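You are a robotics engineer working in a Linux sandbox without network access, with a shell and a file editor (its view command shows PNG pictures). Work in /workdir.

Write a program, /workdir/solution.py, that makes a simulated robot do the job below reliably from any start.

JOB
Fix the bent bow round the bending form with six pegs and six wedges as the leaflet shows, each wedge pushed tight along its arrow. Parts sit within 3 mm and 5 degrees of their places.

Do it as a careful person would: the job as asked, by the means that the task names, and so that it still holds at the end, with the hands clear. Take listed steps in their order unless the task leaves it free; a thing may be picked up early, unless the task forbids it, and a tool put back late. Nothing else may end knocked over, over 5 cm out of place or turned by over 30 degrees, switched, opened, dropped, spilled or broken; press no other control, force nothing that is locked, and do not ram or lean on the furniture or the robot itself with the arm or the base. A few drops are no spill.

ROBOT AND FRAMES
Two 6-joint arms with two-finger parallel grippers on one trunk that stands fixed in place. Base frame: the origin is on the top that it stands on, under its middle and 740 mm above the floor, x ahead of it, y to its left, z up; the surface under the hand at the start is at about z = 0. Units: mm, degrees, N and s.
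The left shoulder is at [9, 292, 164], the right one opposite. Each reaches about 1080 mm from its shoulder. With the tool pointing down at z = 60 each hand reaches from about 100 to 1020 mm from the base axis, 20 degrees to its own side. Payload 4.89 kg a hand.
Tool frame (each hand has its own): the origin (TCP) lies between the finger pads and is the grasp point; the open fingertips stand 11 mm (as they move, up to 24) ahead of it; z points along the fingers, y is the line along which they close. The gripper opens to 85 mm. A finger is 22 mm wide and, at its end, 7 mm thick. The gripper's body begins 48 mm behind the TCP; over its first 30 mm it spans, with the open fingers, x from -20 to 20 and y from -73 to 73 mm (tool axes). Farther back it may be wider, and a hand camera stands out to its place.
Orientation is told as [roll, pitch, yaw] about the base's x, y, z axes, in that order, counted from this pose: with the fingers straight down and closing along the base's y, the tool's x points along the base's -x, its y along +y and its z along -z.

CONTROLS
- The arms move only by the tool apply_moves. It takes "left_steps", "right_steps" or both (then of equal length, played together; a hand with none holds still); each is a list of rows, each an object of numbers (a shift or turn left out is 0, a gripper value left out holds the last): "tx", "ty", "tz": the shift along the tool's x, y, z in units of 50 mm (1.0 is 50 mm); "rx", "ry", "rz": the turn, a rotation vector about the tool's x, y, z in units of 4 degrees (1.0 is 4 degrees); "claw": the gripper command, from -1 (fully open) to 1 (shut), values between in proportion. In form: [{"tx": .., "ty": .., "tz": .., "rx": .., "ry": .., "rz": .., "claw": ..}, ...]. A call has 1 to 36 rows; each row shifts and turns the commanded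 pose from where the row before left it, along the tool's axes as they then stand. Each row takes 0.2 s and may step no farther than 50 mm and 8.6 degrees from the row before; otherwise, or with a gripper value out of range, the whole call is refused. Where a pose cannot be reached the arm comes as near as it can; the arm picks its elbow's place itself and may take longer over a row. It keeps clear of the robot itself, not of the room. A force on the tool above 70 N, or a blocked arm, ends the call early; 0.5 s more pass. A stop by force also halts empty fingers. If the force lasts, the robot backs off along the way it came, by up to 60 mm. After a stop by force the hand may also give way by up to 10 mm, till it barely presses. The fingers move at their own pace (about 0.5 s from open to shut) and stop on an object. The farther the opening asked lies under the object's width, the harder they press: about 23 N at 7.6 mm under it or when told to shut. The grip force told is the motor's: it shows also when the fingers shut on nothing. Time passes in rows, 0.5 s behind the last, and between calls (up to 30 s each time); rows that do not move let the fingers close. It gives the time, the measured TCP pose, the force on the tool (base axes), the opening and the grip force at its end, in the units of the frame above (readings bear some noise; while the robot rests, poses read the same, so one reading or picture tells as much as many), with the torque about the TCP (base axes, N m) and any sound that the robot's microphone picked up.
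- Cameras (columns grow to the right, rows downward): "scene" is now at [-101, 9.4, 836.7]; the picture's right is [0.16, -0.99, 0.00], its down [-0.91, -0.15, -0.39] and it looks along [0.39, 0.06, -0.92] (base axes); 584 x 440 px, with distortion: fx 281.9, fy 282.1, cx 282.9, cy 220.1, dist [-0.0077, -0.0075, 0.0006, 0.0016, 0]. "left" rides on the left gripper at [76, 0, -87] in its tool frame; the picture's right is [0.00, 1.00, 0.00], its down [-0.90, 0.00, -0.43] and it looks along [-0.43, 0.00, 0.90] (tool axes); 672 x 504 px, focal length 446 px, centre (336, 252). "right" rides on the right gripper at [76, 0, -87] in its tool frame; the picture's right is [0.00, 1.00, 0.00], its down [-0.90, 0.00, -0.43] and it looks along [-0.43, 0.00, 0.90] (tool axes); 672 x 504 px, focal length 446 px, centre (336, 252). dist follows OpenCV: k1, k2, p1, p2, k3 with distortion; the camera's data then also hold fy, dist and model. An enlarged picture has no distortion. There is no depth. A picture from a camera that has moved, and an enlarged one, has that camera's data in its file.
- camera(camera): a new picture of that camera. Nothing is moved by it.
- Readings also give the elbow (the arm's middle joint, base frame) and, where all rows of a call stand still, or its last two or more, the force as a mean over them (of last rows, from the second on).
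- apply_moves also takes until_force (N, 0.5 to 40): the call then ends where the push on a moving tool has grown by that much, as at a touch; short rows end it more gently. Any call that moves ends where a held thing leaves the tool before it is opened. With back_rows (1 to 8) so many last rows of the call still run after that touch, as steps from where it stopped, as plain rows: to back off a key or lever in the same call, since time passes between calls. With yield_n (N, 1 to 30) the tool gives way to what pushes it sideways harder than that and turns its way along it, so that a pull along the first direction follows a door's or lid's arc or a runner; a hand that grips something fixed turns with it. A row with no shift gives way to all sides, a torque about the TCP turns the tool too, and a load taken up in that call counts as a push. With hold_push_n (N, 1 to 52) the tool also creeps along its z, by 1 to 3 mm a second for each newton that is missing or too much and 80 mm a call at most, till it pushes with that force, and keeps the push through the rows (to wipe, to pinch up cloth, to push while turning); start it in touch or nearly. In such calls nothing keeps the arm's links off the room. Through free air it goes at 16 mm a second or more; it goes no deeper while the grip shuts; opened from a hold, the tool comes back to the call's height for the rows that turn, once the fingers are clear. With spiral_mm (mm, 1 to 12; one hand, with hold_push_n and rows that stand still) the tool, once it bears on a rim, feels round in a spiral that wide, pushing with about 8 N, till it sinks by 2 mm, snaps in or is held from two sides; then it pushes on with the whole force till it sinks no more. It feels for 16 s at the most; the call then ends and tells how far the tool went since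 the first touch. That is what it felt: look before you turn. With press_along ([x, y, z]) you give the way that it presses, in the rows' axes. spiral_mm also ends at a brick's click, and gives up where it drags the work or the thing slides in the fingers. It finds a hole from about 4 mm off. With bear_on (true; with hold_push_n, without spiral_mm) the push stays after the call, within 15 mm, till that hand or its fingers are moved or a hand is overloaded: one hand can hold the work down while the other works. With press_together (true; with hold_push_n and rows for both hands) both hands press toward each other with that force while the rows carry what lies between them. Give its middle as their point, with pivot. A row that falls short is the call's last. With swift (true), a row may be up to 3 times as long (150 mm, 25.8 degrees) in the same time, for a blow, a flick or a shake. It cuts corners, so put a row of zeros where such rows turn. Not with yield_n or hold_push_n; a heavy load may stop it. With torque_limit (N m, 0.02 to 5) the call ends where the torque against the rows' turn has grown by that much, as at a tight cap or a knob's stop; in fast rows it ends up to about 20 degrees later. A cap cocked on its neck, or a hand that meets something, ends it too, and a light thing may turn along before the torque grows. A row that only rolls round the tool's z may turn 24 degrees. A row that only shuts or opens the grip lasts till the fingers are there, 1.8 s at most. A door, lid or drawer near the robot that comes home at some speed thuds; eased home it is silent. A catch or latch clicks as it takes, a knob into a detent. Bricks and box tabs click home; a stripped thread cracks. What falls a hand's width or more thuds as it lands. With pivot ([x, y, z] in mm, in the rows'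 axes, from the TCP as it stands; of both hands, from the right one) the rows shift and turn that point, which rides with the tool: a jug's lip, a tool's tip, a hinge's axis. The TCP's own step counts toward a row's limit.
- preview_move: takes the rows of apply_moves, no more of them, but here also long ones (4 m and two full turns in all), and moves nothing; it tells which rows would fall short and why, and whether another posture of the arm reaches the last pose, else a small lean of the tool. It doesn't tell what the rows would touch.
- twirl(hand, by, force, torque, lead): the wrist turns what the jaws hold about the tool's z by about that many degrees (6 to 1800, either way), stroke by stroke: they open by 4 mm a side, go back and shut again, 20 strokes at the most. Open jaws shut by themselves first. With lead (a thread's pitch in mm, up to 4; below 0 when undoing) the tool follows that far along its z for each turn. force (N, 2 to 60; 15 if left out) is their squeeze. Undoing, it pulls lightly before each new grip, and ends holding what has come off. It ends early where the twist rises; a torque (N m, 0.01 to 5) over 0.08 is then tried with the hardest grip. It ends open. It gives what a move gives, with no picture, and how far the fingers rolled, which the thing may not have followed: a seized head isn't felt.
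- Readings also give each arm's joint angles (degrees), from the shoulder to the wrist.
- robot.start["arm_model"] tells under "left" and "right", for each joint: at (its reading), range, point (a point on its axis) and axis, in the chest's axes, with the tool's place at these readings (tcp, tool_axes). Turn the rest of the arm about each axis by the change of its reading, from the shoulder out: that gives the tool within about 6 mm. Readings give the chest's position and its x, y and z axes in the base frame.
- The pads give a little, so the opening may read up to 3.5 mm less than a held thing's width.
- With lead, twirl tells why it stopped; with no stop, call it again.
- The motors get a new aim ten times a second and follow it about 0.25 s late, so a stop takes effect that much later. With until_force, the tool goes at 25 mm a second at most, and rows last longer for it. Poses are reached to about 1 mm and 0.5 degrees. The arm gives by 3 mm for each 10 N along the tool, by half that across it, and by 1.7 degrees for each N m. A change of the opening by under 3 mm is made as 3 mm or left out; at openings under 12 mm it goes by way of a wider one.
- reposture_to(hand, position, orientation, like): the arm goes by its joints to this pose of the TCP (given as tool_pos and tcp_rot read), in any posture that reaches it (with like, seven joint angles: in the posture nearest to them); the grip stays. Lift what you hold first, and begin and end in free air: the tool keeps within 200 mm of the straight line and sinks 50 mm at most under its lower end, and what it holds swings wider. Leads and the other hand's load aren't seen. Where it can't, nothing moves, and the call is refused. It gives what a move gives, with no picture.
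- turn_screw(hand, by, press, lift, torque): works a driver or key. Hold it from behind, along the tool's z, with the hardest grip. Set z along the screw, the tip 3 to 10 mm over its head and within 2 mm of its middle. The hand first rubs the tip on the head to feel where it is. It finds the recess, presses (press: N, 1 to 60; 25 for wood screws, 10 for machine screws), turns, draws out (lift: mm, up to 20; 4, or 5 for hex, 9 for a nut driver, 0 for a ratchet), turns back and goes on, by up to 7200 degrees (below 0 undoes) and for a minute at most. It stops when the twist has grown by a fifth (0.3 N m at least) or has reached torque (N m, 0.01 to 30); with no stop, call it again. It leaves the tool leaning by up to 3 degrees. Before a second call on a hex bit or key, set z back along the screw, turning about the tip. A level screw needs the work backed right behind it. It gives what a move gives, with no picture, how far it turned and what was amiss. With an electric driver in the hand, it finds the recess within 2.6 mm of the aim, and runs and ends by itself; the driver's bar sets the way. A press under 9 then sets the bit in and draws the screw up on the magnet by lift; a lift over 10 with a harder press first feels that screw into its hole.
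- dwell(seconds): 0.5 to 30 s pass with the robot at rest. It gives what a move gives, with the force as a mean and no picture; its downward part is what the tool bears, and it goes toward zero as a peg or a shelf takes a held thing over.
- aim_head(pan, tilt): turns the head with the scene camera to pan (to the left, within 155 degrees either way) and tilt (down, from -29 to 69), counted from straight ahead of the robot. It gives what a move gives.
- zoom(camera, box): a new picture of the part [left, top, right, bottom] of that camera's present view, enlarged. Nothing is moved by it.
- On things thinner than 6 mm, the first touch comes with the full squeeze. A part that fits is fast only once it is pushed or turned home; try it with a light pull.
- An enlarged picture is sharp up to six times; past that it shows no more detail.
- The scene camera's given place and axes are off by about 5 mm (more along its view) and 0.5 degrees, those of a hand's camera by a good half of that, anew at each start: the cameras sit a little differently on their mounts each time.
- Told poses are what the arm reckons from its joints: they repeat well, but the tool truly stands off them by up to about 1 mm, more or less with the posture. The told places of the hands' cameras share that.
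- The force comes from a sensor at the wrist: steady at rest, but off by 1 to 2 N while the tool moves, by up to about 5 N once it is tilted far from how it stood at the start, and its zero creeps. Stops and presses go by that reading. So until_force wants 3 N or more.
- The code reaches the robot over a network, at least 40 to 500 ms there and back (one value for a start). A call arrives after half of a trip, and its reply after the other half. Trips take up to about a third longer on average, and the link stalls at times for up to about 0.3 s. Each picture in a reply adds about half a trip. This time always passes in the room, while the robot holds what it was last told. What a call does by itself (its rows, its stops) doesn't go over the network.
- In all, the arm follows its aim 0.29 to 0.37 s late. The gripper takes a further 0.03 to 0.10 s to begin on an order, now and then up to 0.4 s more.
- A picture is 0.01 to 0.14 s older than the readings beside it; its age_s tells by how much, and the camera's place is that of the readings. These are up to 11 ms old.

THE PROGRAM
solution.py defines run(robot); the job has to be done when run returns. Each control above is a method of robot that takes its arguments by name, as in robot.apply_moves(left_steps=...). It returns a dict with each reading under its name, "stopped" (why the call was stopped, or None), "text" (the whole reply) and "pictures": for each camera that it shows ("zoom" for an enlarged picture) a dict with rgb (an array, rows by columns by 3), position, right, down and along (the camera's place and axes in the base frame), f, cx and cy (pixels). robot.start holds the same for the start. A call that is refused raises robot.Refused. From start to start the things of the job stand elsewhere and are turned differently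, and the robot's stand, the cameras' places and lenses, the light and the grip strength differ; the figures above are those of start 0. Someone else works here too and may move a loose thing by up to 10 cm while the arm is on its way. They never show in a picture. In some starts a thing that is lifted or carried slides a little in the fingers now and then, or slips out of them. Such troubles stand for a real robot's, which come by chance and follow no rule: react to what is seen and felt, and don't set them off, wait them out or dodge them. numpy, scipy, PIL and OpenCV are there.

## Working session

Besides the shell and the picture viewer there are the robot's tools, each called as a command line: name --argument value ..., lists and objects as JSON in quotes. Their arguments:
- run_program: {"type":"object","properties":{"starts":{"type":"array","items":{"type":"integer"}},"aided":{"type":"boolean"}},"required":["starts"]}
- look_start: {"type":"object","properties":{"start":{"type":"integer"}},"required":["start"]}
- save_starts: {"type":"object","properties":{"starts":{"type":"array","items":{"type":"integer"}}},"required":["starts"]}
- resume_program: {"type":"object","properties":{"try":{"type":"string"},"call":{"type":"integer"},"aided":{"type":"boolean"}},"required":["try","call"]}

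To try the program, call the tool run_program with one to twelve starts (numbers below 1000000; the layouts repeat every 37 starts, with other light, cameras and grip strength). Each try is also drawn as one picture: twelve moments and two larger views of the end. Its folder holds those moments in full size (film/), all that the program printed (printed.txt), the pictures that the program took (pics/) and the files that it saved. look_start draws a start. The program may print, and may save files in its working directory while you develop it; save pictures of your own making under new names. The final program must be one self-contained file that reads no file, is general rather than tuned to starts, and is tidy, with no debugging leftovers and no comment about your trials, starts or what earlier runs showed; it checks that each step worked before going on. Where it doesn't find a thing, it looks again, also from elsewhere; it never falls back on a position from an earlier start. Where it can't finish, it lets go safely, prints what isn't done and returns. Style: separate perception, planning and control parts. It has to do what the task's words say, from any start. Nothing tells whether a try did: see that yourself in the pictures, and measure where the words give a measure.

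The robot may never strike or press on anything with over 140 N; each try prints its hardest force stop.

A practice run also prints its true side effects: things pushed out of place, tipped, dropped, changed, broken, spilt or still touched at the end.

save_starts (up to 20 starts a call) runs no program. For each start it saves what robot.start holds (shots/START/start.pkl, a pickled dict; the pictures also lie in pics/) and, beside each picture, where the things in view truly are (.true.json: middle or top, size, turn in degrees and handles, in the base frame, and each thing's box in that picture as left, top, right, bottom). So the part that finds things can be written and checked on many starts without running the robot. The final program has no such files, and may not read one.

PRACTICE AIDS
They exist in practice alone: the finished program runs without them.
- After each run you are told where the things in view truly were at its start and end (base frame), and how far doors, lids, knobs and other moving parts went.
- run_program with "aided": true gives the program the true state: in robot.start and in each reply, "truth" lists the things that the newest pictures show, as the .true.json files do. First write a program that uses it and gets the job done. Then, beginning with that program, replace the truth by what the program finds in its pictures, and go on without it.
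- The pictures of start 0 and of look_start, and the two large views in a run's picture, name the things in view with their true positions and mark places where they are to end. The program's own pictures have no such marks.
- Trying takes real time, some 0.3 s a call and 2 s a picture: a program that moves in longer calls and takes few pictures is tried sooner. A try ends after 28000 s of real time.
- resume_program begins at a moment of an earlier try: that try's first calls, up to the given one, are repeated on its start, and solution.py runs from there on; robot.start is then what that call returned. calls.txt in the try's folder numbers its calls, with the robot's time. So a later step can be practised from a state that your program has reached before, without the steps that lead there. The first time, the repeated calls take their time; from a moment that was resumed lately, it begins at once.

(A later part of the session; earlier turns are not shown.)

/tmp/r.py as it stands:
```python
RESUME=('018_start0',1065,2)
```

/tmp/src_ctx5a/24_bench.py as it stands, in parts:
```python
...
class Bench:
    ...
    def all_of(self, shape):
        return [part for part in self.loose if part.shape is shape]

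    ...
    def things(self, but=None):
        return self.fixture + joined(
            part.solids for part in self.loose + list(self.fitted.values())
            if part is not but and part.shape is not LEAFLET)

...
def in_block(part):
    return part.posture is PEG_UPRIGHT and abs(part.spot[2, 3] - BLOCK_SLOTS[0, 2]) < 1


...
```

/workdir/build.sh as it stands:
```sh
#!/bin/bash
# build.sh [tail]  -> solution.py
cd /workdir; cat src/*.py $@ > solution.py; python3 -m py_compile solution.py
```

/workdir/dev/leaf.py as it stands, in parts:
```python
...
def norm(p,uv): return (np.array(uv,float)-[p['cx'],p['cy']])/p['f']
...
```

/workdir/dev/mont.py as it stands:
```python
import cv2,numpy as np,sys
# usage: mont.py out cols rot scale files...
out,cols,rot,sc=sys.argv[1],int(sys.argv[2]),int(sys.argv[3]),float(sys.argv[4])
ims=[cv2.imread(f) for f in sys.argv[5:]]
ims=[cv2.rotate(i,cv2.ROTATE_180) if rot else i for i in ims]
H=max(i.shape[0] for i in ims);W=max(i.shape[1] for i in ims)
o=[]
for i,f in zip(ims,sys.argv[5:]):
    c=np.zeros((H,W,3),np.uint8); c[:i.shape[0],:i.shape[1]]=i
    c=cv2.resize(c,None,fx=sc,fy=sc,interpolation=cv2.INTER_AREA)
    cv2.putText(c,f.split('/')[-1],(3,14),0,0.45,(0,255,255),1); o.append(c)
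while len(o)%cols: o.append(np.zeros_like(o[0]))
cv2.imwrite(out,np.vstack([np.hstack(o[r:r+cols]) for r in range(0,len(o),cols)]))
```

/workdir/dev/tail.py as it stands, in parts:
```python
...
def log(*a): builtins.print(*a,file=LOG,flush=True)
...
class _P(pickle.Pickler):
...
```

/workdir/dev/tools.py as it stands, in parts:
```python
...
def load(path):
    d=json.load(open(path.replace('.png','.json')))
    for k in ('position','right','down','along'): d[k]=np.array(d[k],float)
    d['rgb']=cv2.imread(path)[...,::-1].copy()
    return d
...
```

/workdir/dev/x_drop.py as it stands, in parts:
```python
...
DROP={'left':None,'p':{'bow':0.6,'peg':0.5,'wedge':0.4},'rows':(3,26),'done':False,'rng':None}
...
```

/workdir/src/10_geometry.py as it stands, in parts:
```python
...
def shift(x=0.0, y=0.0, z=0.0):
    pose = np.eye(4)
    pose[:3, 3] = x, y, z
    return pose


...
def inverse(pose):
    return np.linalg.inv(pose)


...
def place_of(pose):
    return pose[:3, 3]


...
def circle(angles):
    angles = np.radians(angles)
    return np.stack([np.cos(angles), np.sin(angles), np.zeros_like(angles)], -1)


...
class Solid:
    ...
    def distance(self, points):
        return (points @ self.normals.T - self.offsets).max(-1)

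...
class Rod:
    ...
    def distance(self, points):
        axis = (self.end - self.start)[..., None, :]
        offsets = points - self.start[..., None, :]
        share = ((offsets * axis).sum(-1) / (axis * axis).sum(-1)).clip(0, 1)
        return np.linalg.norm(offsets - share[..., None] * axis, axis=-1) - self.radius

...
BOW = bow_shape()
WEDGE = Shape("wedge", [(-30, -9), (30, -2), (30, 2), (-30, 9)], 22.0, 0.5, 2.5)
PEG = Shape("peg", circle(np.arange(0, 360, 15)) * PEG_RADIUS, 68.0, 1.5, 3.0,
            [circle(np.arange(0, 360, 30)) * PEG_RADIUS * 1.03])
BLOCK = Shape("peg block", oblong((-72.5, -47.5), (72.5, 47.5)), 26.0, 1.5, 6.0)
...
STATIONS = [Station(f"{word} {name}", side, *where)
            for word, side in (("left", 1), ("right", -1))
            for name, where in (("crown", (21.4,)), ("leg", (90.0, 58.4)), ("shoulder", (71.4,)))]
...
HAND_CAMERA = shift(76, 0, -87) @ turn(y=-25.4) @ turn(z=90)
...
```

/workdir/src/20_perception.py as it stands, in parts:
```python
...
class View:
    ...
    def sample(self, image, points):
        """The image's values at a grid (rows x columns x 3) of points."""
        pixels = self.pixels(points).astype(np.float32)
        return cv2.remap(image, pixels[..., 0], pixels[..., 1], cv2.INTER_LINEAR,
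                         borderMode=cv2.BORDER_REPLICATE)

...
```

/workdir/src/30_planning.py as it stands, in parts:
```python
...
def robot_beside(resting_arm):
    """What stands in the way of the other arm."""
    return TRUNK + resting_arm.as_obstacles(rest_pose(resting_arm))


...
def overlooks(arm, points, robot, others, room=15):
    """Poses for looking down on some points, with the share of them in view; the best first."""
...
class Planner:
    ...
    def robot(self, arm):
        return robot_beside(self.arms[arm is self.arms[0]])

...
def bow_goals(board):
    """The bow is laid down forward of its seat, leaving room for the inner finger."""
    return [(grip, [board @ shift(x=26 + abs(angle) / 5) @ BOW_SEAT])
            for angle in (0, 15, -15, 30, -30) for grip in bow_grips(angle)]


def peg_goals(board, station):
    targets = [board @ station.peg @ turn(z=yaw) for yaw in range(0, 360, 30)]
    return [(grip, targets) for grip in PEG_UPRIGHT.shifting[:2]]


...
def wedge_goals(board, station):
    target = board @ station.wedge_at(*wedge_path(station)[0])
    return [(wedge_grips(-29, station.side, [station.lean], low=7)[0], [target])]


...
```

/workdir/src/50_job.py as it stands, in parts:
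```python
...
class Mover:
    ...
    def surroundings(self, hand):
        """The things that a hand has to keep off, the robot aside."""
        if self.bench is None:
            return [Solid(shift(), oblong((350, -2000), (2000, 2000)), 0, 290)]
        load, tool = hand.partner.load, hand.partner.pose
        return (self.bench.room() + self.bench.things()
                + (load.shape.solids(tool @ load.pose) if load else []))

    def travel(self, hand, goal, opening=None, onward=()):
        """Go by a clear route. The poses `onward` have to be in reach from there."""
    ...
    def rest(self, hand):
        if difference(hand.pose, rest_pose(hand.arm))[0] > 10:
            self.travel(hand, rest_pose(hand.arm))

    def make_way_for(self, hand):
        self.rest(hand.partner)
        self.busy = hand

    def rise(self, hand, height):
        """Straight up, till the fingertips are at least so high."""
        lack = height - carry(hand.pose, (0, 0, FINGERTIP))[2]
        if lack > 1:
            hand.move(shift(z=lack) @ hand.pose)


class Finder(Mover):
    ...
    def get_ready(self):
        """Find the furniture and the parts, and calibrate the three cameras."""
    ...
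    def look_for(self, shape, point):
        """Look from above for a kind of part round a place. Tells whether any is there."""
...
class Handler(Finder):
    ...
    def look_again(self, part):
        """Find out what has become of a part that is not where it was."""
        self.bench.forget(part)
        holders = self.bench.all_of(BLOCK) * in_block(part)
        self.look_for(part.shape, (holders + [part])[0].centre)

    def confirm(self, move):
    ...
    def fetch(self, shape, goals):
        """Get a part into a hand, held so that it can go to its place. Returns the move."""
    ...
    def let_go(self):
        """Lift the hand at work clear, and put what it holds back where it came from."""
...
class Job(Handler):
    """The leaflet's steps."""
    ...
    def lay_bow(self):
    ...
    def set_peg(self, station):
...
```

View /tmp/m.png

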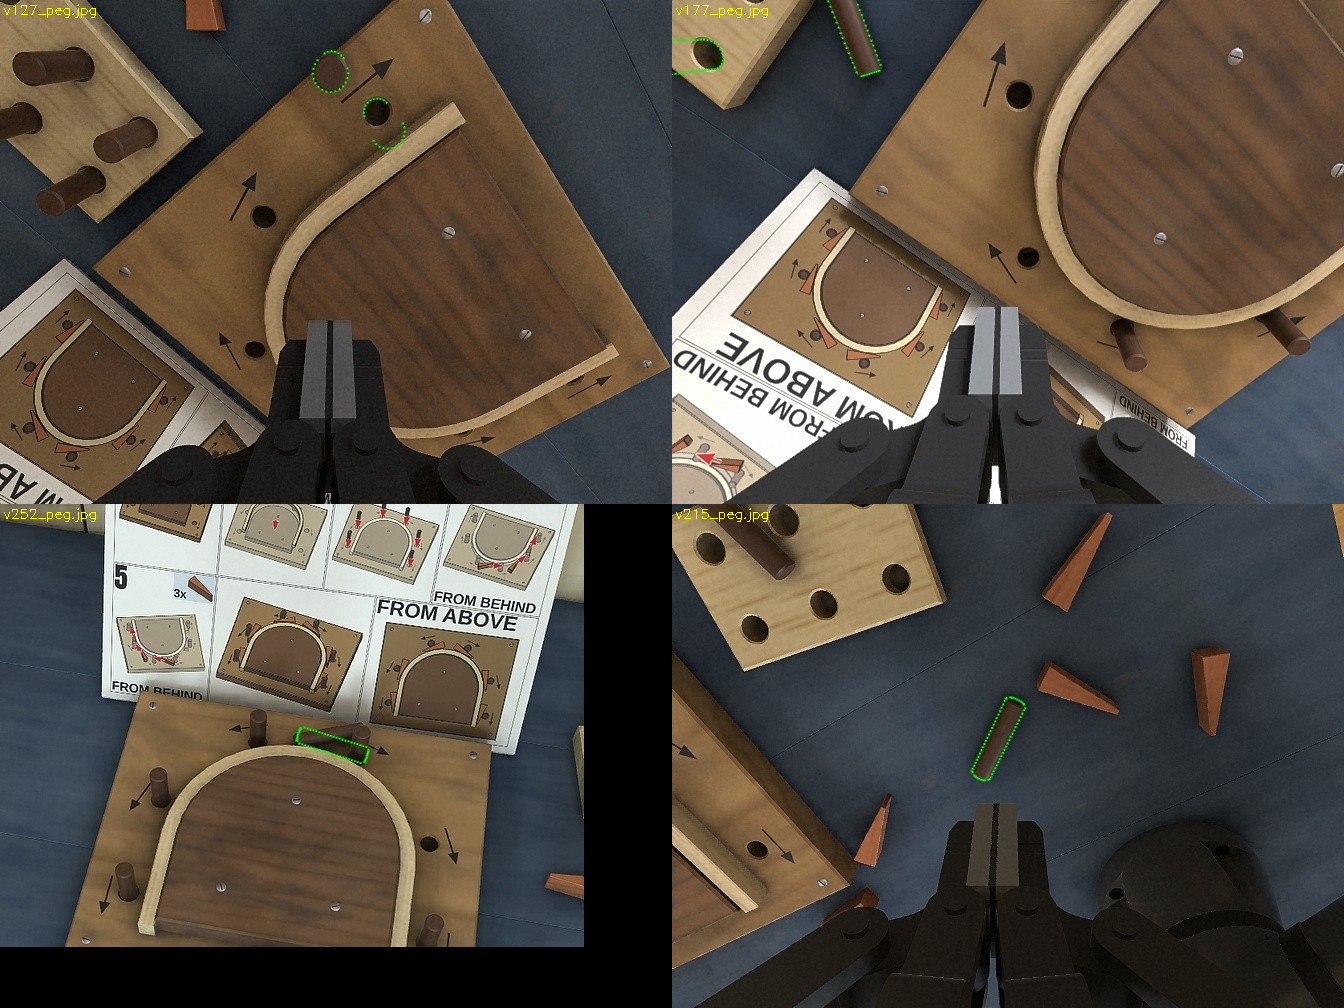

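```bash
cd /workdir && n=$(grep -n "^DROP wedge" runs/023_start13/log.txt | tail -1 | cut -d: -f1); sed -n "$((n)),\$p" runs/023_start13/log.txt | grep -v "rows\|identify\|arrow\|camera\|  wedge\|zoom" | cut -c1-250 | head -40; ls runs/023_start13/*wedge.jpg | tail -3; ls runs/023_start8/pics/*.png | sed -n 24,34p;  ls runs/023_start14/pics/*.png | sed -n 24,34p
```

```text
DROP wedge (403.9,46.8,142.3) yaw 179.4 tilt 0.2
##### drive the left shoulder wedge: the wedge was let fall | call 307 real 383
  find wedge [('WEDGE_ON_SIDE', '(454.7,-36.0,30.0) yaw 51.7 tilt 0.0', [([455.0, -36.0, 35.0], 51.0, 90)])]
  TRUTH [([455.0, -36.0, 35.0], 51.0, 90), ([197.0, -271.0, 11.0], -44.0, 0), ([376.0, -223.0, 11.0], -159.0, 0)]
  find wedge [('WEDGE_ON_SIDE', '(455.1,-36.2,30.0) yaw 50.8 tilt 0.0', [([455.0, -36.0, 35.0], 51.0, 90)])]
  TRUTH [([455.0, -36.0, 35.0], 51.0, 90), ([197.0, -271.0, 11.0], -44.0, 0), ([376.0, -223.0, 11.0], -159.0, 0)]
  MOVE WEDGE_UPRIGHT (374.7,-222.8,-0.0) yaw -159.4 tilt 0.0 take (401.8,-212.5,31.0) yaw 14.0 tilt 0.0 target (417.1,160.5,41.0) yaw -174.2 tilt 0.0 parked None w 18
   refit wedge (376.5,-222.3,0.0) yaw -158.7 tilt 0.0 0.91 [([376.0, -223.0, 11.0], -159.0, 0)]
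  load wedge moved [-0.14  0.24 -0.12] [-0.01  0.01  0.98] 0.67 (416.5,161.6,101.5) yaw -174.6 tilt 0.4 [([415.0, 161.0, 102.0], -174.0, 1)]
##### done: drive the left shoulder wedge | call 343
##### done: check the wedges with the left ones in | call 352
  MOVE WEDGE_UPRIGHT (257.0,-476.6,-0.0) yaw -79.8 tilt 0.0 take (253.2,-452.0,33.0) yaw 106.8 tilt 15.0 target (481.5,21.0,41.0) yaw -136.3 tilt 0.0 parked None w 18
   refit wedge (259.2,-476.2,0.0) yaw -79.9 tilt 0.0 0.88 [([259.0, -477.0, 11.0], -80.0, 0)]
  load wedge moved [ 0.2  -0.26  0.04] [ 0.01 -0.   -0.87] 0.79 (483.2,20.8,101.8) yaw -135.2 tilt 0.4 [([482.0, 20.0, 102.0], -135.0, 0)]
##### done: drive the right crown wedge | call 380
  MOVE WEDGE_UPRIGHT (194.8,-269.8,-0.0) yaw -43.8 tilt 0.0 take (174.0,-249.6,31.0) yaw 142.8 tilt 0.0 target (317.7,-86.5,41.0) yaw 152.1 tilt 0.0 parked None w 18
   refit wedge (195.2,-270.1,0.0) yaw -43.6 tilt 0.0 0.87 [([197.0, -271.0, 11.0], -44.0, 0)]
  load wedge moved [ 0.13  0.3  -0.  ] [0.02 0.   0.36] 0.66 (317.6,-85.7,100.2) yaw 151.5 tilt 0.2 [([317.0, -85.0, 101.0], 152.0, 1)]
##### done: drive the right leg wedge | call 418
##### drive the right shoulder wedge: no wedge can be reached | call 418 real 507
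  find wedge []
  find wedge []
  find wedge []
  find wedge []
  find wedge [('WEDGE_ON_SIDE', '(454.4,-36.9,30.0) yaw 49.8 tilt 0.0', [([464.0, 3.0, 41.0], -119.0, 0), ([455.0, -36.0, 35.0], 51.0, 90)])]
  find wedge []
  find wedge []
  TRUTH [([455.0, -36.0, 35.0], 51.0, 90)]
  find wedge []
  TRUTH [([455.0, -36.0, 35.0], 51.0, 90)]
  find wedge []
  TRUTH [([455.0, -36.0, 35.0], 51.0, 90)]
  find wedge []
  TRUTH [([455.0, -36.0, 35.0], 51.0, 90)]
  find wedge []
  TRUTH [([455.0, -36.0, 35.0], 51.0, 90)]
  find wedge []
  TRUTH [([455.0, -36.0, 35.0], 51.0, 90)]
  find wedge []
  TRUTH [([455.0, -36.0, 35.0], 51.0, 90)]
runs/023_start13/v697_wedge.jpg
runs/023_start13/v705_wedge.jpg
runs/023_start13/v713_wedge.jpg
runs/023_start8/pics/069_zoom.png
runs/023_start8/pics/070_zoom.png
runs/023_start8/pics/071_zoom.png
runs/023_start8/pics/072_zoom.png
runs/023_start8/pics/074_zoom.png
runs/023_start8/pics/075_zoom.png
runs/023_start8/pics/076_zoom.png
runs/023_start8/pics/077_zoom.png
runs/023_start8/pics/078_zoom.png
runs/023_start8/pics/079_zoom.png
runs/023_start8/pics/081_zoom.png
runs/023_start14/pics/069_zoom.png
runs/023_start14/pics/070_zoom.png
runs/023_start14/pics/071_zoom.png
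runs/023_start14/pics/072_zoom.png
runs/023_start14/pics/074_zoom.png
runs/023_start14/pics/075_zoom.png
runs/023_start14/pics/076_zoom.png
runs/023_start14/pics/077_zoom.png
runs/023_start14/pics/078_zoom.png
runs/023_start14/pics/079_zoom.png
runs/023_start14/pics/081_zoom.png
```

```bash
cd /workdir && a=$(ls runs/023_start8/pics/*left.png | sed -n 8,12p); b=$(ls runs/023_start14/pics/*left.png runs/023_start14/pics/*right.png| sort | sed -n 13,16p); ls runs/023_start8/pics/*t.png | sed -n 11,17p; python3 dev/mont.py /tmp/m.png 2 0 1 runs/023_start13/v713_wedge.jpg $(ls runs/023_start8/pics/*t.png | sed -n 13p) $(ls runs/023_start14/pics/*t.png | sed -n 13,14p)
```

```text
runs/023_start8/pics/060_left.png
runs/023_start8/pics/063_left.png
runs/023_start8/pics/086_left.png
runs/023_start8/pics/095_right.png
runs/023_start8/pics/109_right.png
runs/023_start8/pics/112_right.png
runs/023_start8/pics/122_right.png
```

View /tmp/m.png

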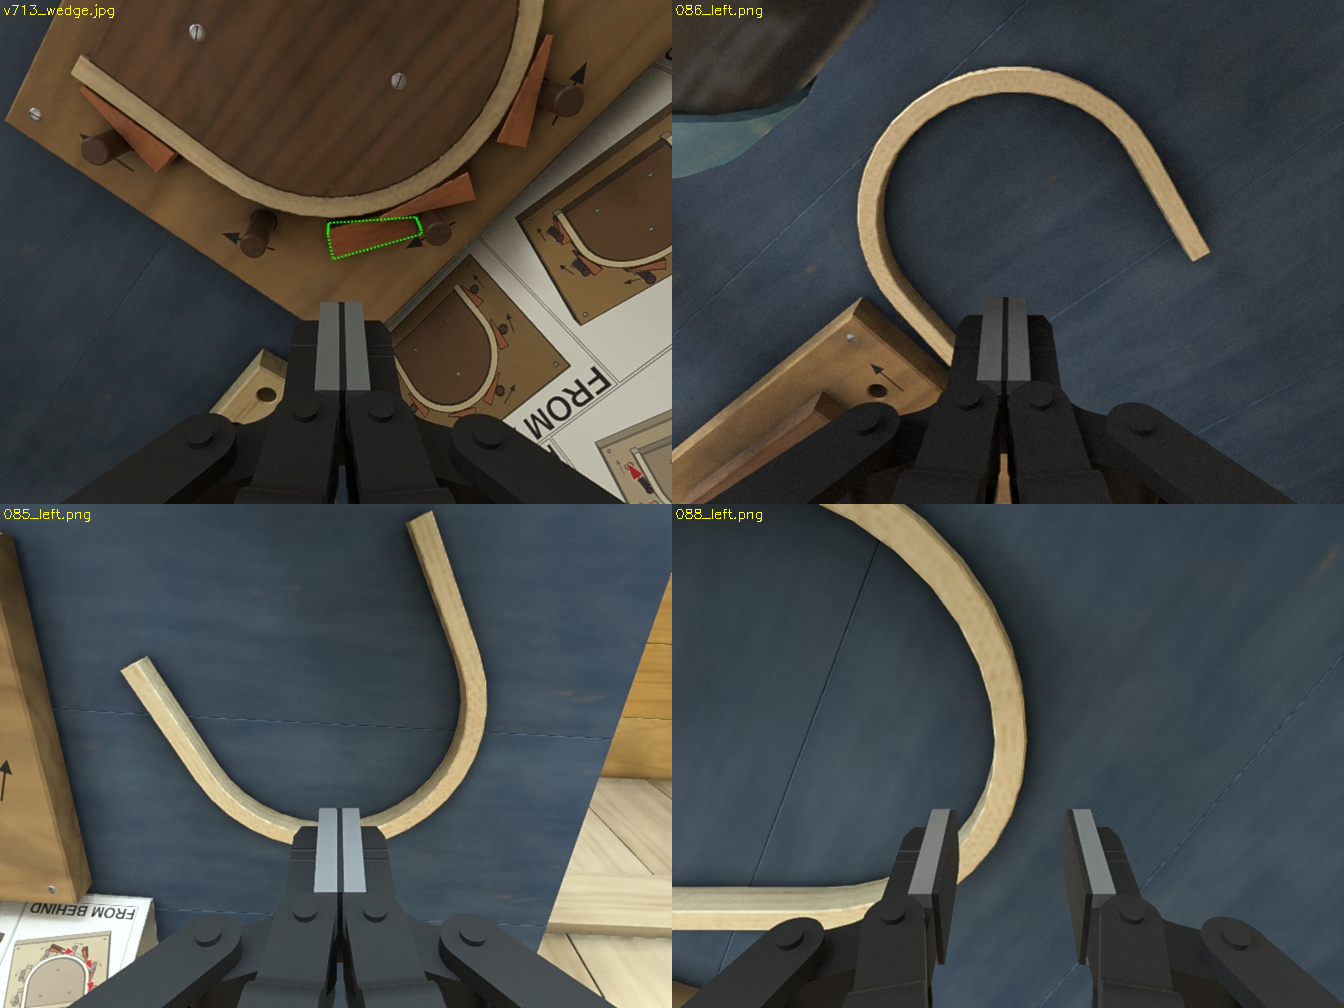

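```bash
cd /workdir && cp -r src /tmp/src_ctx6a && grep -n "\] \* \|) \* bool\|\* (shape\|\* robot_hides\|\* in_block\|\* (not\|grips \* " src/*.py | grep -v "np\.\|self.side" | cut -c1-170
python3 - <<'E'
p='src/50_job.py'; s=open(p).read()
s=s.replace('''        holders = self.bench.all_of(BLOCK) * in_block(part)
        self.look_for(part.shape, (holders + [part])[0].centre)
''','''        holders = self.bench.all_of(BLOCK) if in_block(part) else []
        self.look_for(part.shape, (holders + [part])[0].centre)
''')
open(p,'w').write(s)
E
cat > dev/x_data.py <<'E'

# ---------------- practice only: pictures of fallen parts (needs x_drop.py before it)
def shoot(job,shape,tag):
    hand=job.busy; job.rise(hand,110); job.link.robot.dwell(seconds=3)
    R=job.link.robot
    def truths(): return [t for t in DEV['truth'] if shape.name in t['name'] and 'block' not in t['name']]
    job.rest(hand); R.camera(camera='scene')
    known=[p.centre for p in job.bench.all_of(shape)+list(job.bench.fitted.values())]+DROP.setdefault('old',[])
    new=[t for t in truths() if shape is BOW or all(np.linalg.norm(np.array(t['centre'])-k)>9 for k in known)]
    if not new: log('NOT SEEN'); return
    t=new[0]; c=np.array(t['centre']); DROP['old'].append(c); log('FELL',t['name'],t['centre'],t['yaw'],t['tilt'])
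    if t['tilt'] in (0,90,84,83) and c[2]<12 and DROP['rng'].random()<0.6 and shape is not BOW and min(s.distance(c) for s in job.bench.things())>35: return
    point=c+np.r_[DROP['rng'].uniform(-40,40),DROP['rng'].uniform(-40,40),0]
    points=point*(1,1,0)+np.vstack([circle(np.arange(0,360,30))*r for r in (10,50,110)])
    best=max(((h,overlooks(h.arm,points,robot_beside(h.partner.arm),job.surroundings(h))) for h in job.hands),key=lambda q:(q[1][0][1]+0.15*(q[0] is hand)) if q[1] else -1)
    h=best[0]; job.make_way_for(h); data=[]; eyes=[]
    for pose,share in best[1]:
        eye=place_of(pose@HAND_CAMERA)
        if len(data)<3 and share>0.4 and all(np.linalg.norm((eye-e)[:2])>100 for e in eyes):
            with contextlib.suppress(NoWay):
                job.travel(h,pose,opening=0); eyes.append(eye)
                pic=R.camera(camera=h.name)['pictures'][h.name]
                data.append((dict(pic),h.mount,h.colour,h.pose,h.opening,h.partner.pose,h.name,truths()))
    b=job.bench; part=lambda p:(p.posture,p.spot)
    with open(f'fall_{DEV["calls"]}.pkl','wb') as f: _P(f).dump((shape,t,data,(b.board,b.table,[part(p) for p in b.loose],{k:part(p) for k,p in b.fitted.items()})))
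def fall(job,shape,goals,rows):
    DROP.update(done=False,rows=rows,p={shape.name:1})
    try:
        move=job.fetch(shape,goals); hand=job.busy
        job.travel(hand,shift(z=60)@move.target@inverse(hand.load.pose))
        DROP['left']=0; hand.move(shift(z=-10)@hand.pose,pace=4)
    except Lost: shoot(job,shape,'')
    DROP['done']=True
def main(robot):
    job=Job(robot); job.get_ready(); B=job.bench.board; rng=DROP['rng']; DROP['done']=True
    if MODE=='bow':
        fall(job,BOW,bow_goals(B),(9,26)); return
    job.lay_bow(); n=rng.randint(0,2)
    for st in rng.sample(STATIONS,n): job.set_peg(st)
    free=[s for s in STATIONS if (PEG,s) not in job.bench.fitted]
    for k in range(6-n):
        with contextlib.suppress(Trouble): fall(job,PEG,peg_goals(B,rng.choice(free)),(3,11) if rng.random()<0.7 else (12,24))
        job.let_go()
    for k in range(4):
        with contextlib.suppress(Trouble): fall(job,WEDGE,wedge_goals(B,rng.choice(STATIONS)),(11,26))
        job.let_go()
E
echo "MODE='small'" > /tmp/r.py; ./build.sh dev/tail.py dev/x_drop.py dev/x_data.py /tmp/r.py
```

```text
src/10_geometry.py:132:        depth = ((self.start + share[..., None] * (self.end - self.start) - eye) * sight).sum(-1)
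src/20_perception.py:117:        points, across = points[every], across[every] * (1.5 + grain)
src/20_perception.py:129:    tone = view.sample(view.tone, points[:, None] + across[:, None] * offsets[:, None])
src/22_board.py:39:        profiles = view.sample(image, centre + spokes[:, None] * radii[:, None])
src/22_board.py:86:        guesses = [found] * len(views)
src/24_bench.py:111:    backdrop = bench.room()[2:] * (shape is not LEAFLET)
src/24_bench.py:119:    for solid in backdrop + bench.fixture[:1] * (not small):
src/30_planning.py:80:    lean = Rotation.from_rotvec(rows[:, [3, 4, 5]] * (1, 1, 0), degrees=True)
src/30_planning.py:81:    yaw = Rotation.from_rotvec(rows[:, [3, 4, 5]] * (0, 0, 1), degrees=True)
src/30_planning.py:276:            "final": (final_grips * (turns == 0), None),
src/40_control.py:73:        return View(picture, self.mount, robot * robot_hides).balance(self.colour)
src/40_control.py:125:        rows = [STILL] * 5 + [{"tx": slide / 5 / ROW_SHIFT}] * 5
src/50_job.py:165:        self.survey(*[BLOCK] * (shape is PEG), shape)
src/50_job.py:203:        holders = self.bench.all_of(BLOCK) * in_block(part)
```

run_program --starts '[0,1,8,12,13,14,22,24]' --aided true

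```text
start 0: the program ran to its end; ended at 726 s after 346 calls; force stops 0; side effects: none; picture: runs/024_start0/film.png
truly, at the start (base frame, mm): bent oak bow middle [321.0, 430.0, 10.0], turned 107.0 degrees; walnut peg middle [414.0, -212.0, 40.0], turned -72.0 degrees; cherry wedge middle [35.0, -287.0, 11.0], turned -110.0 degrees; walnut peg middle [429.0, -260.0, 40.0], turned -72.0 degrees; cherry wedge middle [294.0, -237.0, 11.0], turned -19.0 degrees; walnut peg middle [444.0, -307.0, 40.0], turned -72.0 degrees; cherry wedge middle [582.0, -257.0, 11.0], turned -153.0 degrees; walnut peg middle [462.0, -197.0, 40.0], turned -72.0 degrees; cherry wedge middle [583.0, -368.0, 11.0], turned 63.0 degrees; walnut peg middle [477.0, -245.0, 40.0], turned -72.0 degrees; cherry wedge middle [164.0, -78.0, 11.0], turned 24.0 degrees; walnut peg middle [492.0, -292.0, 40.0], turned -72.0 degrees; leaflet middle [622.0, 72.0, 133.0], turned -91.0 degrees; peg block middle [453.0, -252.0, 13.0], turned -72.0 degrees
truly, at the end (base frame, mm): bent oak bow middle [361.0, 45.0, 40.0], turned -90.0 degrees; walnut peg middle [397.0, 124.0, 88.0], turned -62.0 degrees; cherry wedge middle [35.0, -287.0, 11.0], turned -110.0 degrees; walnut peg middle [428.0, -260.0, 40.0], turned -72.0 degrees; cherry wedge middle [312.0, -216.0, 5.0], turned -54.0 degrees; walnut peg middle [443.0, -307.0, 40.0], turned -73.0 degrees; cherry wedge middle [395.0, -72.0, 41.0], turned -179.0 degrees; walnut peg middle [461.0, -197.0, 40.0], turned -72.0 degrees; cherry wedge middle [566.0, -265.0, 11.0], turned 75.0 degrees; walnut peg middle [318.0, -95.0, 38.0], turned -106.0 degrees; cherry wedge middle [272.0, 83.0, 65.0], turned -117.0 degrees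; walnut peg middle [492.0, -292.0, 40.0], turned -72.0 degrees; cherry wedge middle [202.0, -363.0, 11.0], turned -80.0 degrees

start 1: the program ran to its end; ended at 786 s after 342 calls; force stops 0; side effects: none; picture: runs/024_start1/film.png
truly, at the start (base frame, mm): bent oak bow middle [340.0, 397.0, 10.0], turned 170.0 degrees; walnut peg middle [416.0, -170.0, 40.0], turned -91.0 degrees; cherry wedge middle [400.0, -449.0, 11.0], turned -17.0 degrees; walnut peg middle [415.0, -220.0, 40.0], turned -91.0 degrees; cherry wedge middle [524.0, -440.0, 11.0], turned 159.0 degrees; walnut peg middle [414.0, -270.0, 40.0], turned -91.0 degrees; cherry wedge middle [282.0, -297.0, 11.0], turned 27.0 degrees; walnut peg middle [466.0, -171.0, 40.0], turned -91.0 degrees; cherry wedge middle [327.0, -211.0, 11.0], turned -129.0 degrees; walnut peg middle [465.0, -221.0, 40.0], turned -91.0 degrees; cherry wedge middle [181.0, -231.0, 11.0], turned 83.0 degrees; walnut peg middle [464.0, -271.0, 40.0], turned -91.0 degrees; cherry wedge middle [257.0, -201.0, 11.0], turned -90.0 degrees; leaflet middle [643.0, 61.0, 133.0], turned -90.0 degrees; peg block middle [440.0, -221.0, 13.0], turned -91.0 degrees
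truly, at the end (base frame, mm): bent oak bow middle [361.0, 45.0, 40.0], turned -90.0 degrees; walnut peg middle [294.0, -88.0, 39.0], turned -86.0 degrees; cherry wedge middle [372.0, -191.0, 11.0], turned 83.0 degrees; walnut peg middle [416.0, -222.0, 40.0], turned -91.0 degrees; cherry wedge middle [524.0, -440.0, 11.0], turned 159.0 degrees; walnut peg middle [504.0, 80.0, 38.0], turned 168.0 degrees; cherry wedge middle [282.0, -297.0, 11.0], turned 27.0 degrees; walnut peg middle [476.0, -4.0, 39.0], turned -93.0 degrees; cherry wedge middle [312.0, -14.0, 65.0], turned -142.0 degrees; walnut peg middle [467.0, -222.0, 40.0], turned -90.0 degrees; cherry wedge middle [322.0, -83.0, 49.0], turned 88.0 degrees; walnut peg middle [548.0, -217.0, 8.0], turned -119.0 degrees; cherry wedge middle [278.0, -102.0, 41.0], turned 173.0 degrees; peg block middle [441.0, -222.0, 13.0], turned -90.0 degrees; leaflet middle [643.0, 61.0, 133.0], turned -90.0 degrees

start 8: the program ran to its end; ended at 744 s after 337 calls; force stops 0; side effects: none; picture: runs/024_start8/film.png
truly, at the start (base frame, mm): bent oak bow middle [249.0, 259.0, 10.0], turned 85.0 degrees; walnut peg middle [375.0, -290.0, 40.0], turned -80.0 degrees; cherry wedge middle [286.0, -330.0, 11.0], turned -34.0 degrees; walnut peg middle [383.0, -339.0, 40.0], turned -80.0 degrees; cherry wedge middle [464.0, -490.0, 11.0], turned 145.0 degrees; walnut peg middle [391.0, -388.0, 40.0], turned -80.0 degrees; cherry wedge middle [674.0, -349.0, 11.0], turned -90.0 degrees; walnut peg middle [424.0, -281.0, 40.0], turned -80.0 degrees; cherry wedge middle [157.0, -240.0, 11.0], turned -134.0 degrees; walnut peg middle [432.0, -331.0, 40.0], turned -80.0 degrees; cherry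 wedge middle [232.0, -525.0, 11.0], turned -81.0 degrees; walnut peg middle [441.0, -380.0, 40.0], turned -80.0 degrees; leaflet middle [644.0, -52.0, 133.0], turned -91.0 degrees; peg block middle [408.0, -335.0, 13.0], turned -80.0 degrees
truly, at the end (base frame, mm): bent oak bow middle [361.0, -55.0, 40.0], turned -90.0 degrees; walnut peg middle [495.0, -160.0, 38.0], turned -158.0 degrees; cherry wedge middle [293.0, -323.0, 5.0], turned -14.0 degrees; walnut peg middle [476.0, -106.0, 38.0], turned -28.0 degrees; cherry wedge middle [304.0, -190.0, 41.0], turned 162.0 degrees; walnut peg middle [391.0, -389.0, 40.0], turned -80.0 degrees; cherry wedge middle [674.0, -349.0, 11.0], turned -90.0 degrees; walnut peg middle [425.0, -281.0, 40.0], turned -81.0 degrees; cherry wedge middle [262.0, -214.0, 35.0], turned -133.0 degrees; walnut peg middle [331.0, -35.0, 62.0], turned -160.0 degrees; cherry wedge middle [232.0, -525.0, 11.0], turned -81.0 degrees; walnut peg middle [441.0, -380.0, 40.0], turned -80.0 degrees; cherry wedge middle [309.0, -391.0, 5.0], turned -6.0 degrees; peg block middle [408.0, -335.0, 13.0], turned -81.0 degrees

start 12: the program ran to its end; ended at 686 s after 321 calls; force stops 0; side effects: none; picture: runs/024_start12/film.png
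truly, at the start (base frame, mm): bent oak bow middle [335.0, 451.0, 10.0], turned 155.0 degrees; walnut peg middle [426.0, -202.0, 40.0], turned -111.0 degrees; walnut peg middle [408.0, -248.0, 40.0], turned -111.0 degrees; cherry wedge middle [255.0, -300.0, 11.0], turned -9.0 degrees; walnut peg middle [390.0, -295.0, 40.0], turned -111.0 degrees; cherry wedge middle [260.0, -419.0, 11.0], turned 2.0 degrees; walnut peg middle [472.0, -220.0, 40.0], turned -111.0 degrees; cherry wedge middle [400.0, -388.0, 11.0], turned 137.0 degrees; walnut peg middle [455.0, -266.0, 40.0], turned -111.0 degrees; walnut peg middle [437.0, -313.0, 40.0], turned -111.0 degrees; cherry wedge middle [594.0, -271.0, 11.0], turned 24.0 degrees; peg block middle [431.0, -257.0, 13.0], turned -111.0 degrees; leaflet middle [622.0, 16.0, 133.0], turned -89.0 degrees
truly, at the end (base frame, mm): bent oak bow middle [361.0, 45.0, 40.0], turned -90.0 degrees; walnut peg middle [324.0, -207.0, 8.0], turned 37.0 degrees; cherry wedge middle [191.0, -427.0, 11.0], turned -101.0 degrees; walnut peg middle [408.0, -248.0, 40.0], turned -112.0 degrees; cherry wedge middle [268.0, -220.0, 5.0], turned -78.0 degrees; walnut peg middle [394.0, 171.0, 39.0], turned -120.0 degrees; cherry wedge middle [415.0, -85.0, 41.0], turned 87.0 degrees; walnut peg middle [473.0, -220.0, 40.0], turned -111.0 degrees; cherry wedge middle [483.0, 4.0, 35.0], turned -128.0 degrees; walnut peg middle [376.0, -151.0, 8.0], turned -93.0 degrees; cherry wedge middle [154.0, -301.0, 11.0], turned 154.0 degrees; walnut peg middle [476.0, 94.0, 39.0], turned -120.0 degrees; cherry wedge middle [595.0, -268.0, 11.0], turned 22.0 degrees; peg block middle [431.0, -257.0, 13.0], turned -111.0 degrees; leaflet middle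 [629.0, -14.0, 133.0], turned -87.0 degrees

start 13: the program ran to its end; ended at 732 s after 341 calls; force stops 0; side effects: none; picture: runs/024_start13/film.png
truly, at the start (base frame, mm): bent oak bow middle [288.0, 401.0, 10.0], turned 123.0 degrees; walnut peg middle [489.0, -212.0, 40.0], turned -88.0 degrees; cherry wedge middle [286.0, -208.0, 11.0], turned 54.0 degrees; walnut peg middle [491.0, -262.0, 40.0], turned -88.0 degrees; walnut peg middle [493.0, -312.0, 40.0], turned -88.0 degrees; cherry wedge middle [363.0, -350.0, 11.0], turned 155.0 degrees; walnut peg middle [539.0, -210.0, 40.0], turned -88.0 degrees; cherry wedge middle [188.0, -182.0, 11.0], turned -88.0 degrees; walnut peg middle [541.0, -260.0, 40.0], turned -88.0 degrees; cherry wedge middle [197.0, -271.0, 11.0], turned -44.0 degrees; walnut peg middle [543.0, -310.0, 40.0], turned -88.0 degrees; cherry wedge middle [376.0, -223.0, 11.0], turned -159.0 degrees; leaflet middle [620.0, 56.0, 133.0], turned -89.0 degrees; peg block middle [516.0, -261.0, 13.0], turned -88.0 degrees
truly, at the end (base frame, mm): bent oak bow middle [362.0, 45.0, 40.0], turned -90.0 degrees; walnut peg middle [382.0, 193.0, 38.0], turned -149.0 degrees; cherry wedge middle [303.0, -233.0, 5.0], turned 33.0 degrees; walnut peg middle [294.0, 178.0, 39.0], turned -90.0 degrees; cherry wedge middle [311.0, 20.0, 65.0], turned -114.0 degrees; cherry wedge middle [341.0, -307.0, 5.0], turned -152.0 degrees; walnut peg middle [487.0, -162.0, 8.0], turned -130.0 degrees; cherry wedge middle [281.0, -210.0, 10.0], turned -173.0 degrees; walnut peg middle [541.0, -260.0, 40.0], turned -88.0 degrees; cherry wedge middle [197.0, -271.0, 11.0], turned -44.0 degrees; walnut peg middle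 [543.0, -310.0, 40.0], turned -88.0 degrees; cherry wedge middle [372.0, -212.0, 5.0], turned -158.0 degrees; leaflet middle [620.0, 56.0, 133.0], turned -89.0 degrees

start 14: the program ran to its end; ended at 690 s after 339 calls; force stops 0; side effects: none; picture: runs/024_start14/film.png
truly, at the start (base frame, mm): bent oak bow middle [346.0, 435.0, 10.0], turned -62.0 degrees; walnut peg middle [483.0, -225.0, 40.0], turned -111.0 degrees; cherry wedge middle [284.0, -227.0, 11.0], turned 145.0 degrees; walnut peg middle [465.0, -272.0, 40.0], turned -111.0 degrees; cherry wedge middle [358.0, -350.0, 11.0], turned 96.0 degrees; walnut peg middle [447.0, -318.0, 40.0], turned -111.0 degrees; cherry wedge middle [199.0, -182.0, 11.0], turned 21.0 degrees; walnut peg middle [530.0, -243.0, 40.0], turned -111.0 degrees; cherry wedge middle [144.0, 39.0, 11.0], turned 159.0 degrees; walnut peg middle [512.0, -290.0, 40.0], turned -111.0 degrees; cherry wedge middle [303.0, -431.0, 11.0], turned -91.0 degrees; walnut peg middle [494.0, -336.0, 40.0], turned -111.0 degrees; cherry wedge middle [167.0, -20.0, 11.0], turned -178.0 degrees; leaflet middle [620.0, 60.0, 133.0], turned -92.0 degrees; peg block middle [488.0, -281.0, 13.0], turned -111.0 degrees
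truly, at the end (base frame, mm): bent oak bow middle [362.0, 45.0, 40.0], turned -90.0 degrees; walnut peg middle [483.0, -225.0, 40.0], turned -112.0 degrees; cherry wedge middle [300.0, -82.0, 41.0], turned 166.0 degrees; walnut peg middle [465.0, -272.0, 40.0], turned -111.0 degrees; cherry wedge middle [390.0, -104.0, 41.0], turned 168.0 degrees; walnut peg middle [476.0, -4.0, 39.0], turned -120.0 degrees; cherry wedge middle [289.0, 61.0, 65.0], turned -110.0 degrees; walnut peg middle [529.0, -243.0, 40.0], turned -111.0 degrees; cherry wedge middle [144.0, 39.0, 11.0], turned 159.0 degrees; cherry wedge middle [303.0, -431.0, 11.0], turned -91.0 degrees; walnut peg middle [483.0, -80.0, 64.0], turned -117.0 degrees; cherry wedge middle [309.0, 174.0, 41.0], turned -162.0 degrees; peg block middle [488.0, -281.0, 13.0], turned -111.0 degrees; leaflet middle [620.0, 60.0, 133.0], turned -92.0 degrees

start 22: the program ran to its end; ended at 733 s after 325 calls; force stops 0; side effects: none; picture: runs/024_start22/film.png
truly, at the start (base frame, mm): bent oak bow middle [397.0, 355.0, 10.0], turned 84.0 degrees; walnut peg middle [446.0, -286.0, 40.0], turned -95.0 degrees; cherry wedge middle [638.0, -310.0, 11.0], turned -106.0 degrees; walnut peg middle [442.0, -336.0, 40.0], turned -95.0 degrees; cherry wedge middle [265.0, -286.0, 11.0], turned 105.0 degrees; walnut peg middle [437.0, -385.0, 40.0], turned -95.0 degrees; cherry wedge middle [242.0, -199.0, 11.0], turned -162.0 degrees; walnut peg middle [496.0, -290.0, 40.0], turned -95.0 degrees; cherry wedge middle [492.0, -476.0, 11.0], turned 114.0 degrees; walnut peg middle [492.0, -340.0, 40.0], turned -95.0 degrees; cherry wedge middle [158.0, -125.0, 11.0], turned -169.0 degrees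; walnut peg middle [487.0, -390.0, 40.0], turned -95.0 degrees; leaflet middle [624.0, 0.0, 133.0], turned -90.0 degrees; peg block middle [467.0, -338.0, 13.0], turned -95.0 degrees
truly, at the end (base frame, mm): bent oak bow middle [361.0, -5.0, 40.0], turned -90.0 degrees; walnut peg middle [394.0, 121.0, 39.0], turned -90.0 degrees; cherry wedge middle [392.0, -357.0, 5.0], turned -76.0 degrees; walnut peg middle [476.0, -53.0, 39.0], turned -90.0 degrees; cherry wedge middle [529.0, 45.0, 19.0], turned 93.0 degrees; walnut peg middle [438.0, -384.0, 40.0], turned -96.0 degrees; cherry wedge middle [240.0, -200.0, 11.0], turned -163.0 degrees; walnut peg middle [379.0, -201.0, 34.0], turned -92.0 degrees; cherry wedge middle [517.0, -435.0, 5.0], turned 9.0 degrees; walnut peg middle [349.0, -253.0, 8.0], turned 144.0 degrees; cherry wedge middle [383.0, -142.0, 41.0], turned 159.0 degrees; walnut peg middle [297.0, -221.0, 8.0], turned 34.0 degrees; cherry wedge middle [244.0, -435.0, 11.0], turned -56.0 degrees; peg block middle [468.0, -336.0, 13.0], turned -96.0 degrees

start 24: the program ran to its end; ended at 752 s after 337 calls; force stops 0; side effects: none; picture: runs/024_start24/film.png
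truly, at the start (base frame, mm): bent oak bow middle [249.0, 371.0, 10.0], turned 100.0 degrees; walnut peg middle [427.0, -255.0, 40.0], turned -101.0 degrees; cherry wedge middle [192.0, -141.0, 11.0], turned 94.0 degrees; walnut peg middle [418.0, -304.0, 40.0], turned -101.0 degrees; walnut peg middle [408.0, -353.0, 40.0], turned -101.0 degrees; cherry wedge middle [360.0, -459.0, 11.0], turned -59.0 degrees; walnut peg middle [476.0, -265.0, 40.0], turned -101.0 degrees; cherry wedge middle [255.0, -223.0, 11.0], turned -51.0 degrees; walnut peg middle [467.0, -314.0, 40.0], turned -101.0 degrees; walnut peg middle [457.0, -363.0, 40.0], turned -101.0 degrees; cherry wedge middle [140.0, -283.0, 11.0], turned 6.0 degrees; leaflet middle [649.0, -25.0, 133.0], turned -91.0 degrees; peg block middle [442.0, -309.0, 13.0], turned -101.0 degrees
truly, at the end (base frame, mm): bent oak bow middle [361.0, -5.0, 40.0], turned -90.0 degrees; walnut peg middle [472.0, -33.0, 47.0], turned 127.0 degrees; cherry wedge middle [254.0, -126.0, 41.0], turned 135.0 degrees; walnut peg middle [495.0, -72.0, 38.0], turned -133.0 degrees; cherry wedge middle [316.0, -297.0, 11.0], turned -156.0 degrees; walnut peg middle [408.0, -353.0, 40.0], turned -100.0 degrees; cherry wedge middle [533.0, -237.0, 5.0], turned -47.0 degrees; walnut peg middle [477.0, -265.0, 40.0], turned -101.0 degrees; cherry wedge middle [255.0, -223.0, 11.0], turned -51.0 degrees; walnut peg middle [466.0, -319.0, 34.0], turned -162.0 degrees; cherry wedge middle [235.0, -504.0, 11.0], turned 160.0 degrees; walnut peg middle [456.0, -363.0, 40.0], turned -101.0 degrees; cherry wedge middle [308.0, -230.0, 5.0], turned -45.0 degrees
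```

```bash
cd /workdir && grep -h "FELL\|NOT SEEN" runs/024_*/log.txt | awk '{printf "%s; ", $0} END {print ""}' | sed 's/FELL //g; s/walnut //g; s/cherry //g; s/\.0//g'; ls runs/024_*/fall_*.pkl | wc -l; echo "MODE='bow'" > /tmp/r.py; ./build.sh dev/tail.py dev/x_drop.py dev/x_data.py /tmp/r.py
```

```text
peg [397, 124, 88] -62 0; peg [462, -197, 40] -72 0; peg [429, -260, 40] -72 0; peg [444, -307, 40] -73 0; peg [318, -95, 38] -106 90; peg [492, -292, 40] -72 0; wedge [312, -216, 5] -54 90; wedge [395, -72, 41] -179 0; wedge [272, 83, 65] -117 0; wedge [566, -265, 11] 75 0; peg [504, 80, 38] 168 90; peg [507, -262, 23] -85 119; peg [416, -222, 40] -91 0; peg [294, -88, 39] -86 0; peg [467, -222, 40] -90 0; peg [476, -4, 39] -93 0; wedge [280, -101, 41] 172 0; wedge [312, -14, 65] -142 0; wedge [372, -191, 11] 83 0; wedge [322, -83, 49] 88 90; peg [408, -248, 40] -112 0; peg [320, -207, 8] 37 90; peg [376, -151, 8] -93 90; peg [473, -220, 40] -111 0; wedge [483, 4, 35] -128 90; wedge [268, -220, 5] -78 90; wedge [415, -85, 41] 87 0; wedge [595, -268, 11] 22 0; peg [382, 193, 38] -149 90; peg [487, -26, 38] -150 90; peg [487, -162, 8] -130 90; peg [543, -310, 40] -88 0; peg [541, -260, 40] -88 0; wedge [304, -234, 5] 31 90; wedge [341, -307, 5] -152 90; wedge [319, -184, 11] -39 180; wedge [311, 20, 65] -114 180; peg [483, -80, 64] -117 0; peg [465, -272, 40] -111 0; peg [483, -225, 40] -112 0; peg [511, -290, 40] -111 0; peg [529, -243, 40] -111 0; wedge [300, -82, 41] 166 0; wedge [289, 61, 65] -110 0; wedge [309, 174, 41] -162 0; wedge [390, -104, 41] 168 0; peg [437, -384, 40] -96 0; peg [347, -248, 8] 161 90; peg [297, -221, 8] 34 90; peg [379, -201, 34] -92 0; wedge [383, -142, 41] 159 0; wedge [529, 45, 19] 93 146; wedge [517, -435, 5] 9 90; wedge [392, -357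, 5] -76 90; peg [408, -353, 40] -100 0; peg [457, -363, 40] -101 0; peg [495, -71, 38] -133 90; peg [466, -87, 64] -92 0; peg [466, -319, 34] -162 90; peg [477, -265, 40] -101 0; wedge [533, -237, 5] -47 90; wedge [254, -125, 41] 135 0; wedge [316, -297, 11] -156 0; wedge [308, -230, 5] -45 90; peg [478, -167, 38] -158 90; peg [425, -281, 40] -81 0; peg [495, -160, 38] -158 90; peg [476, -106, 38] -28 90; peg [391, -389, 40] -80 0; peg [343, -69, 88] -87 0; wedge [304, -190, 41] 162 0; wedge [262, -214, 35] -133 90; wedge [293, -323, 5] -14 90; wedge [309, -391, 5] -6 90; 
66
```

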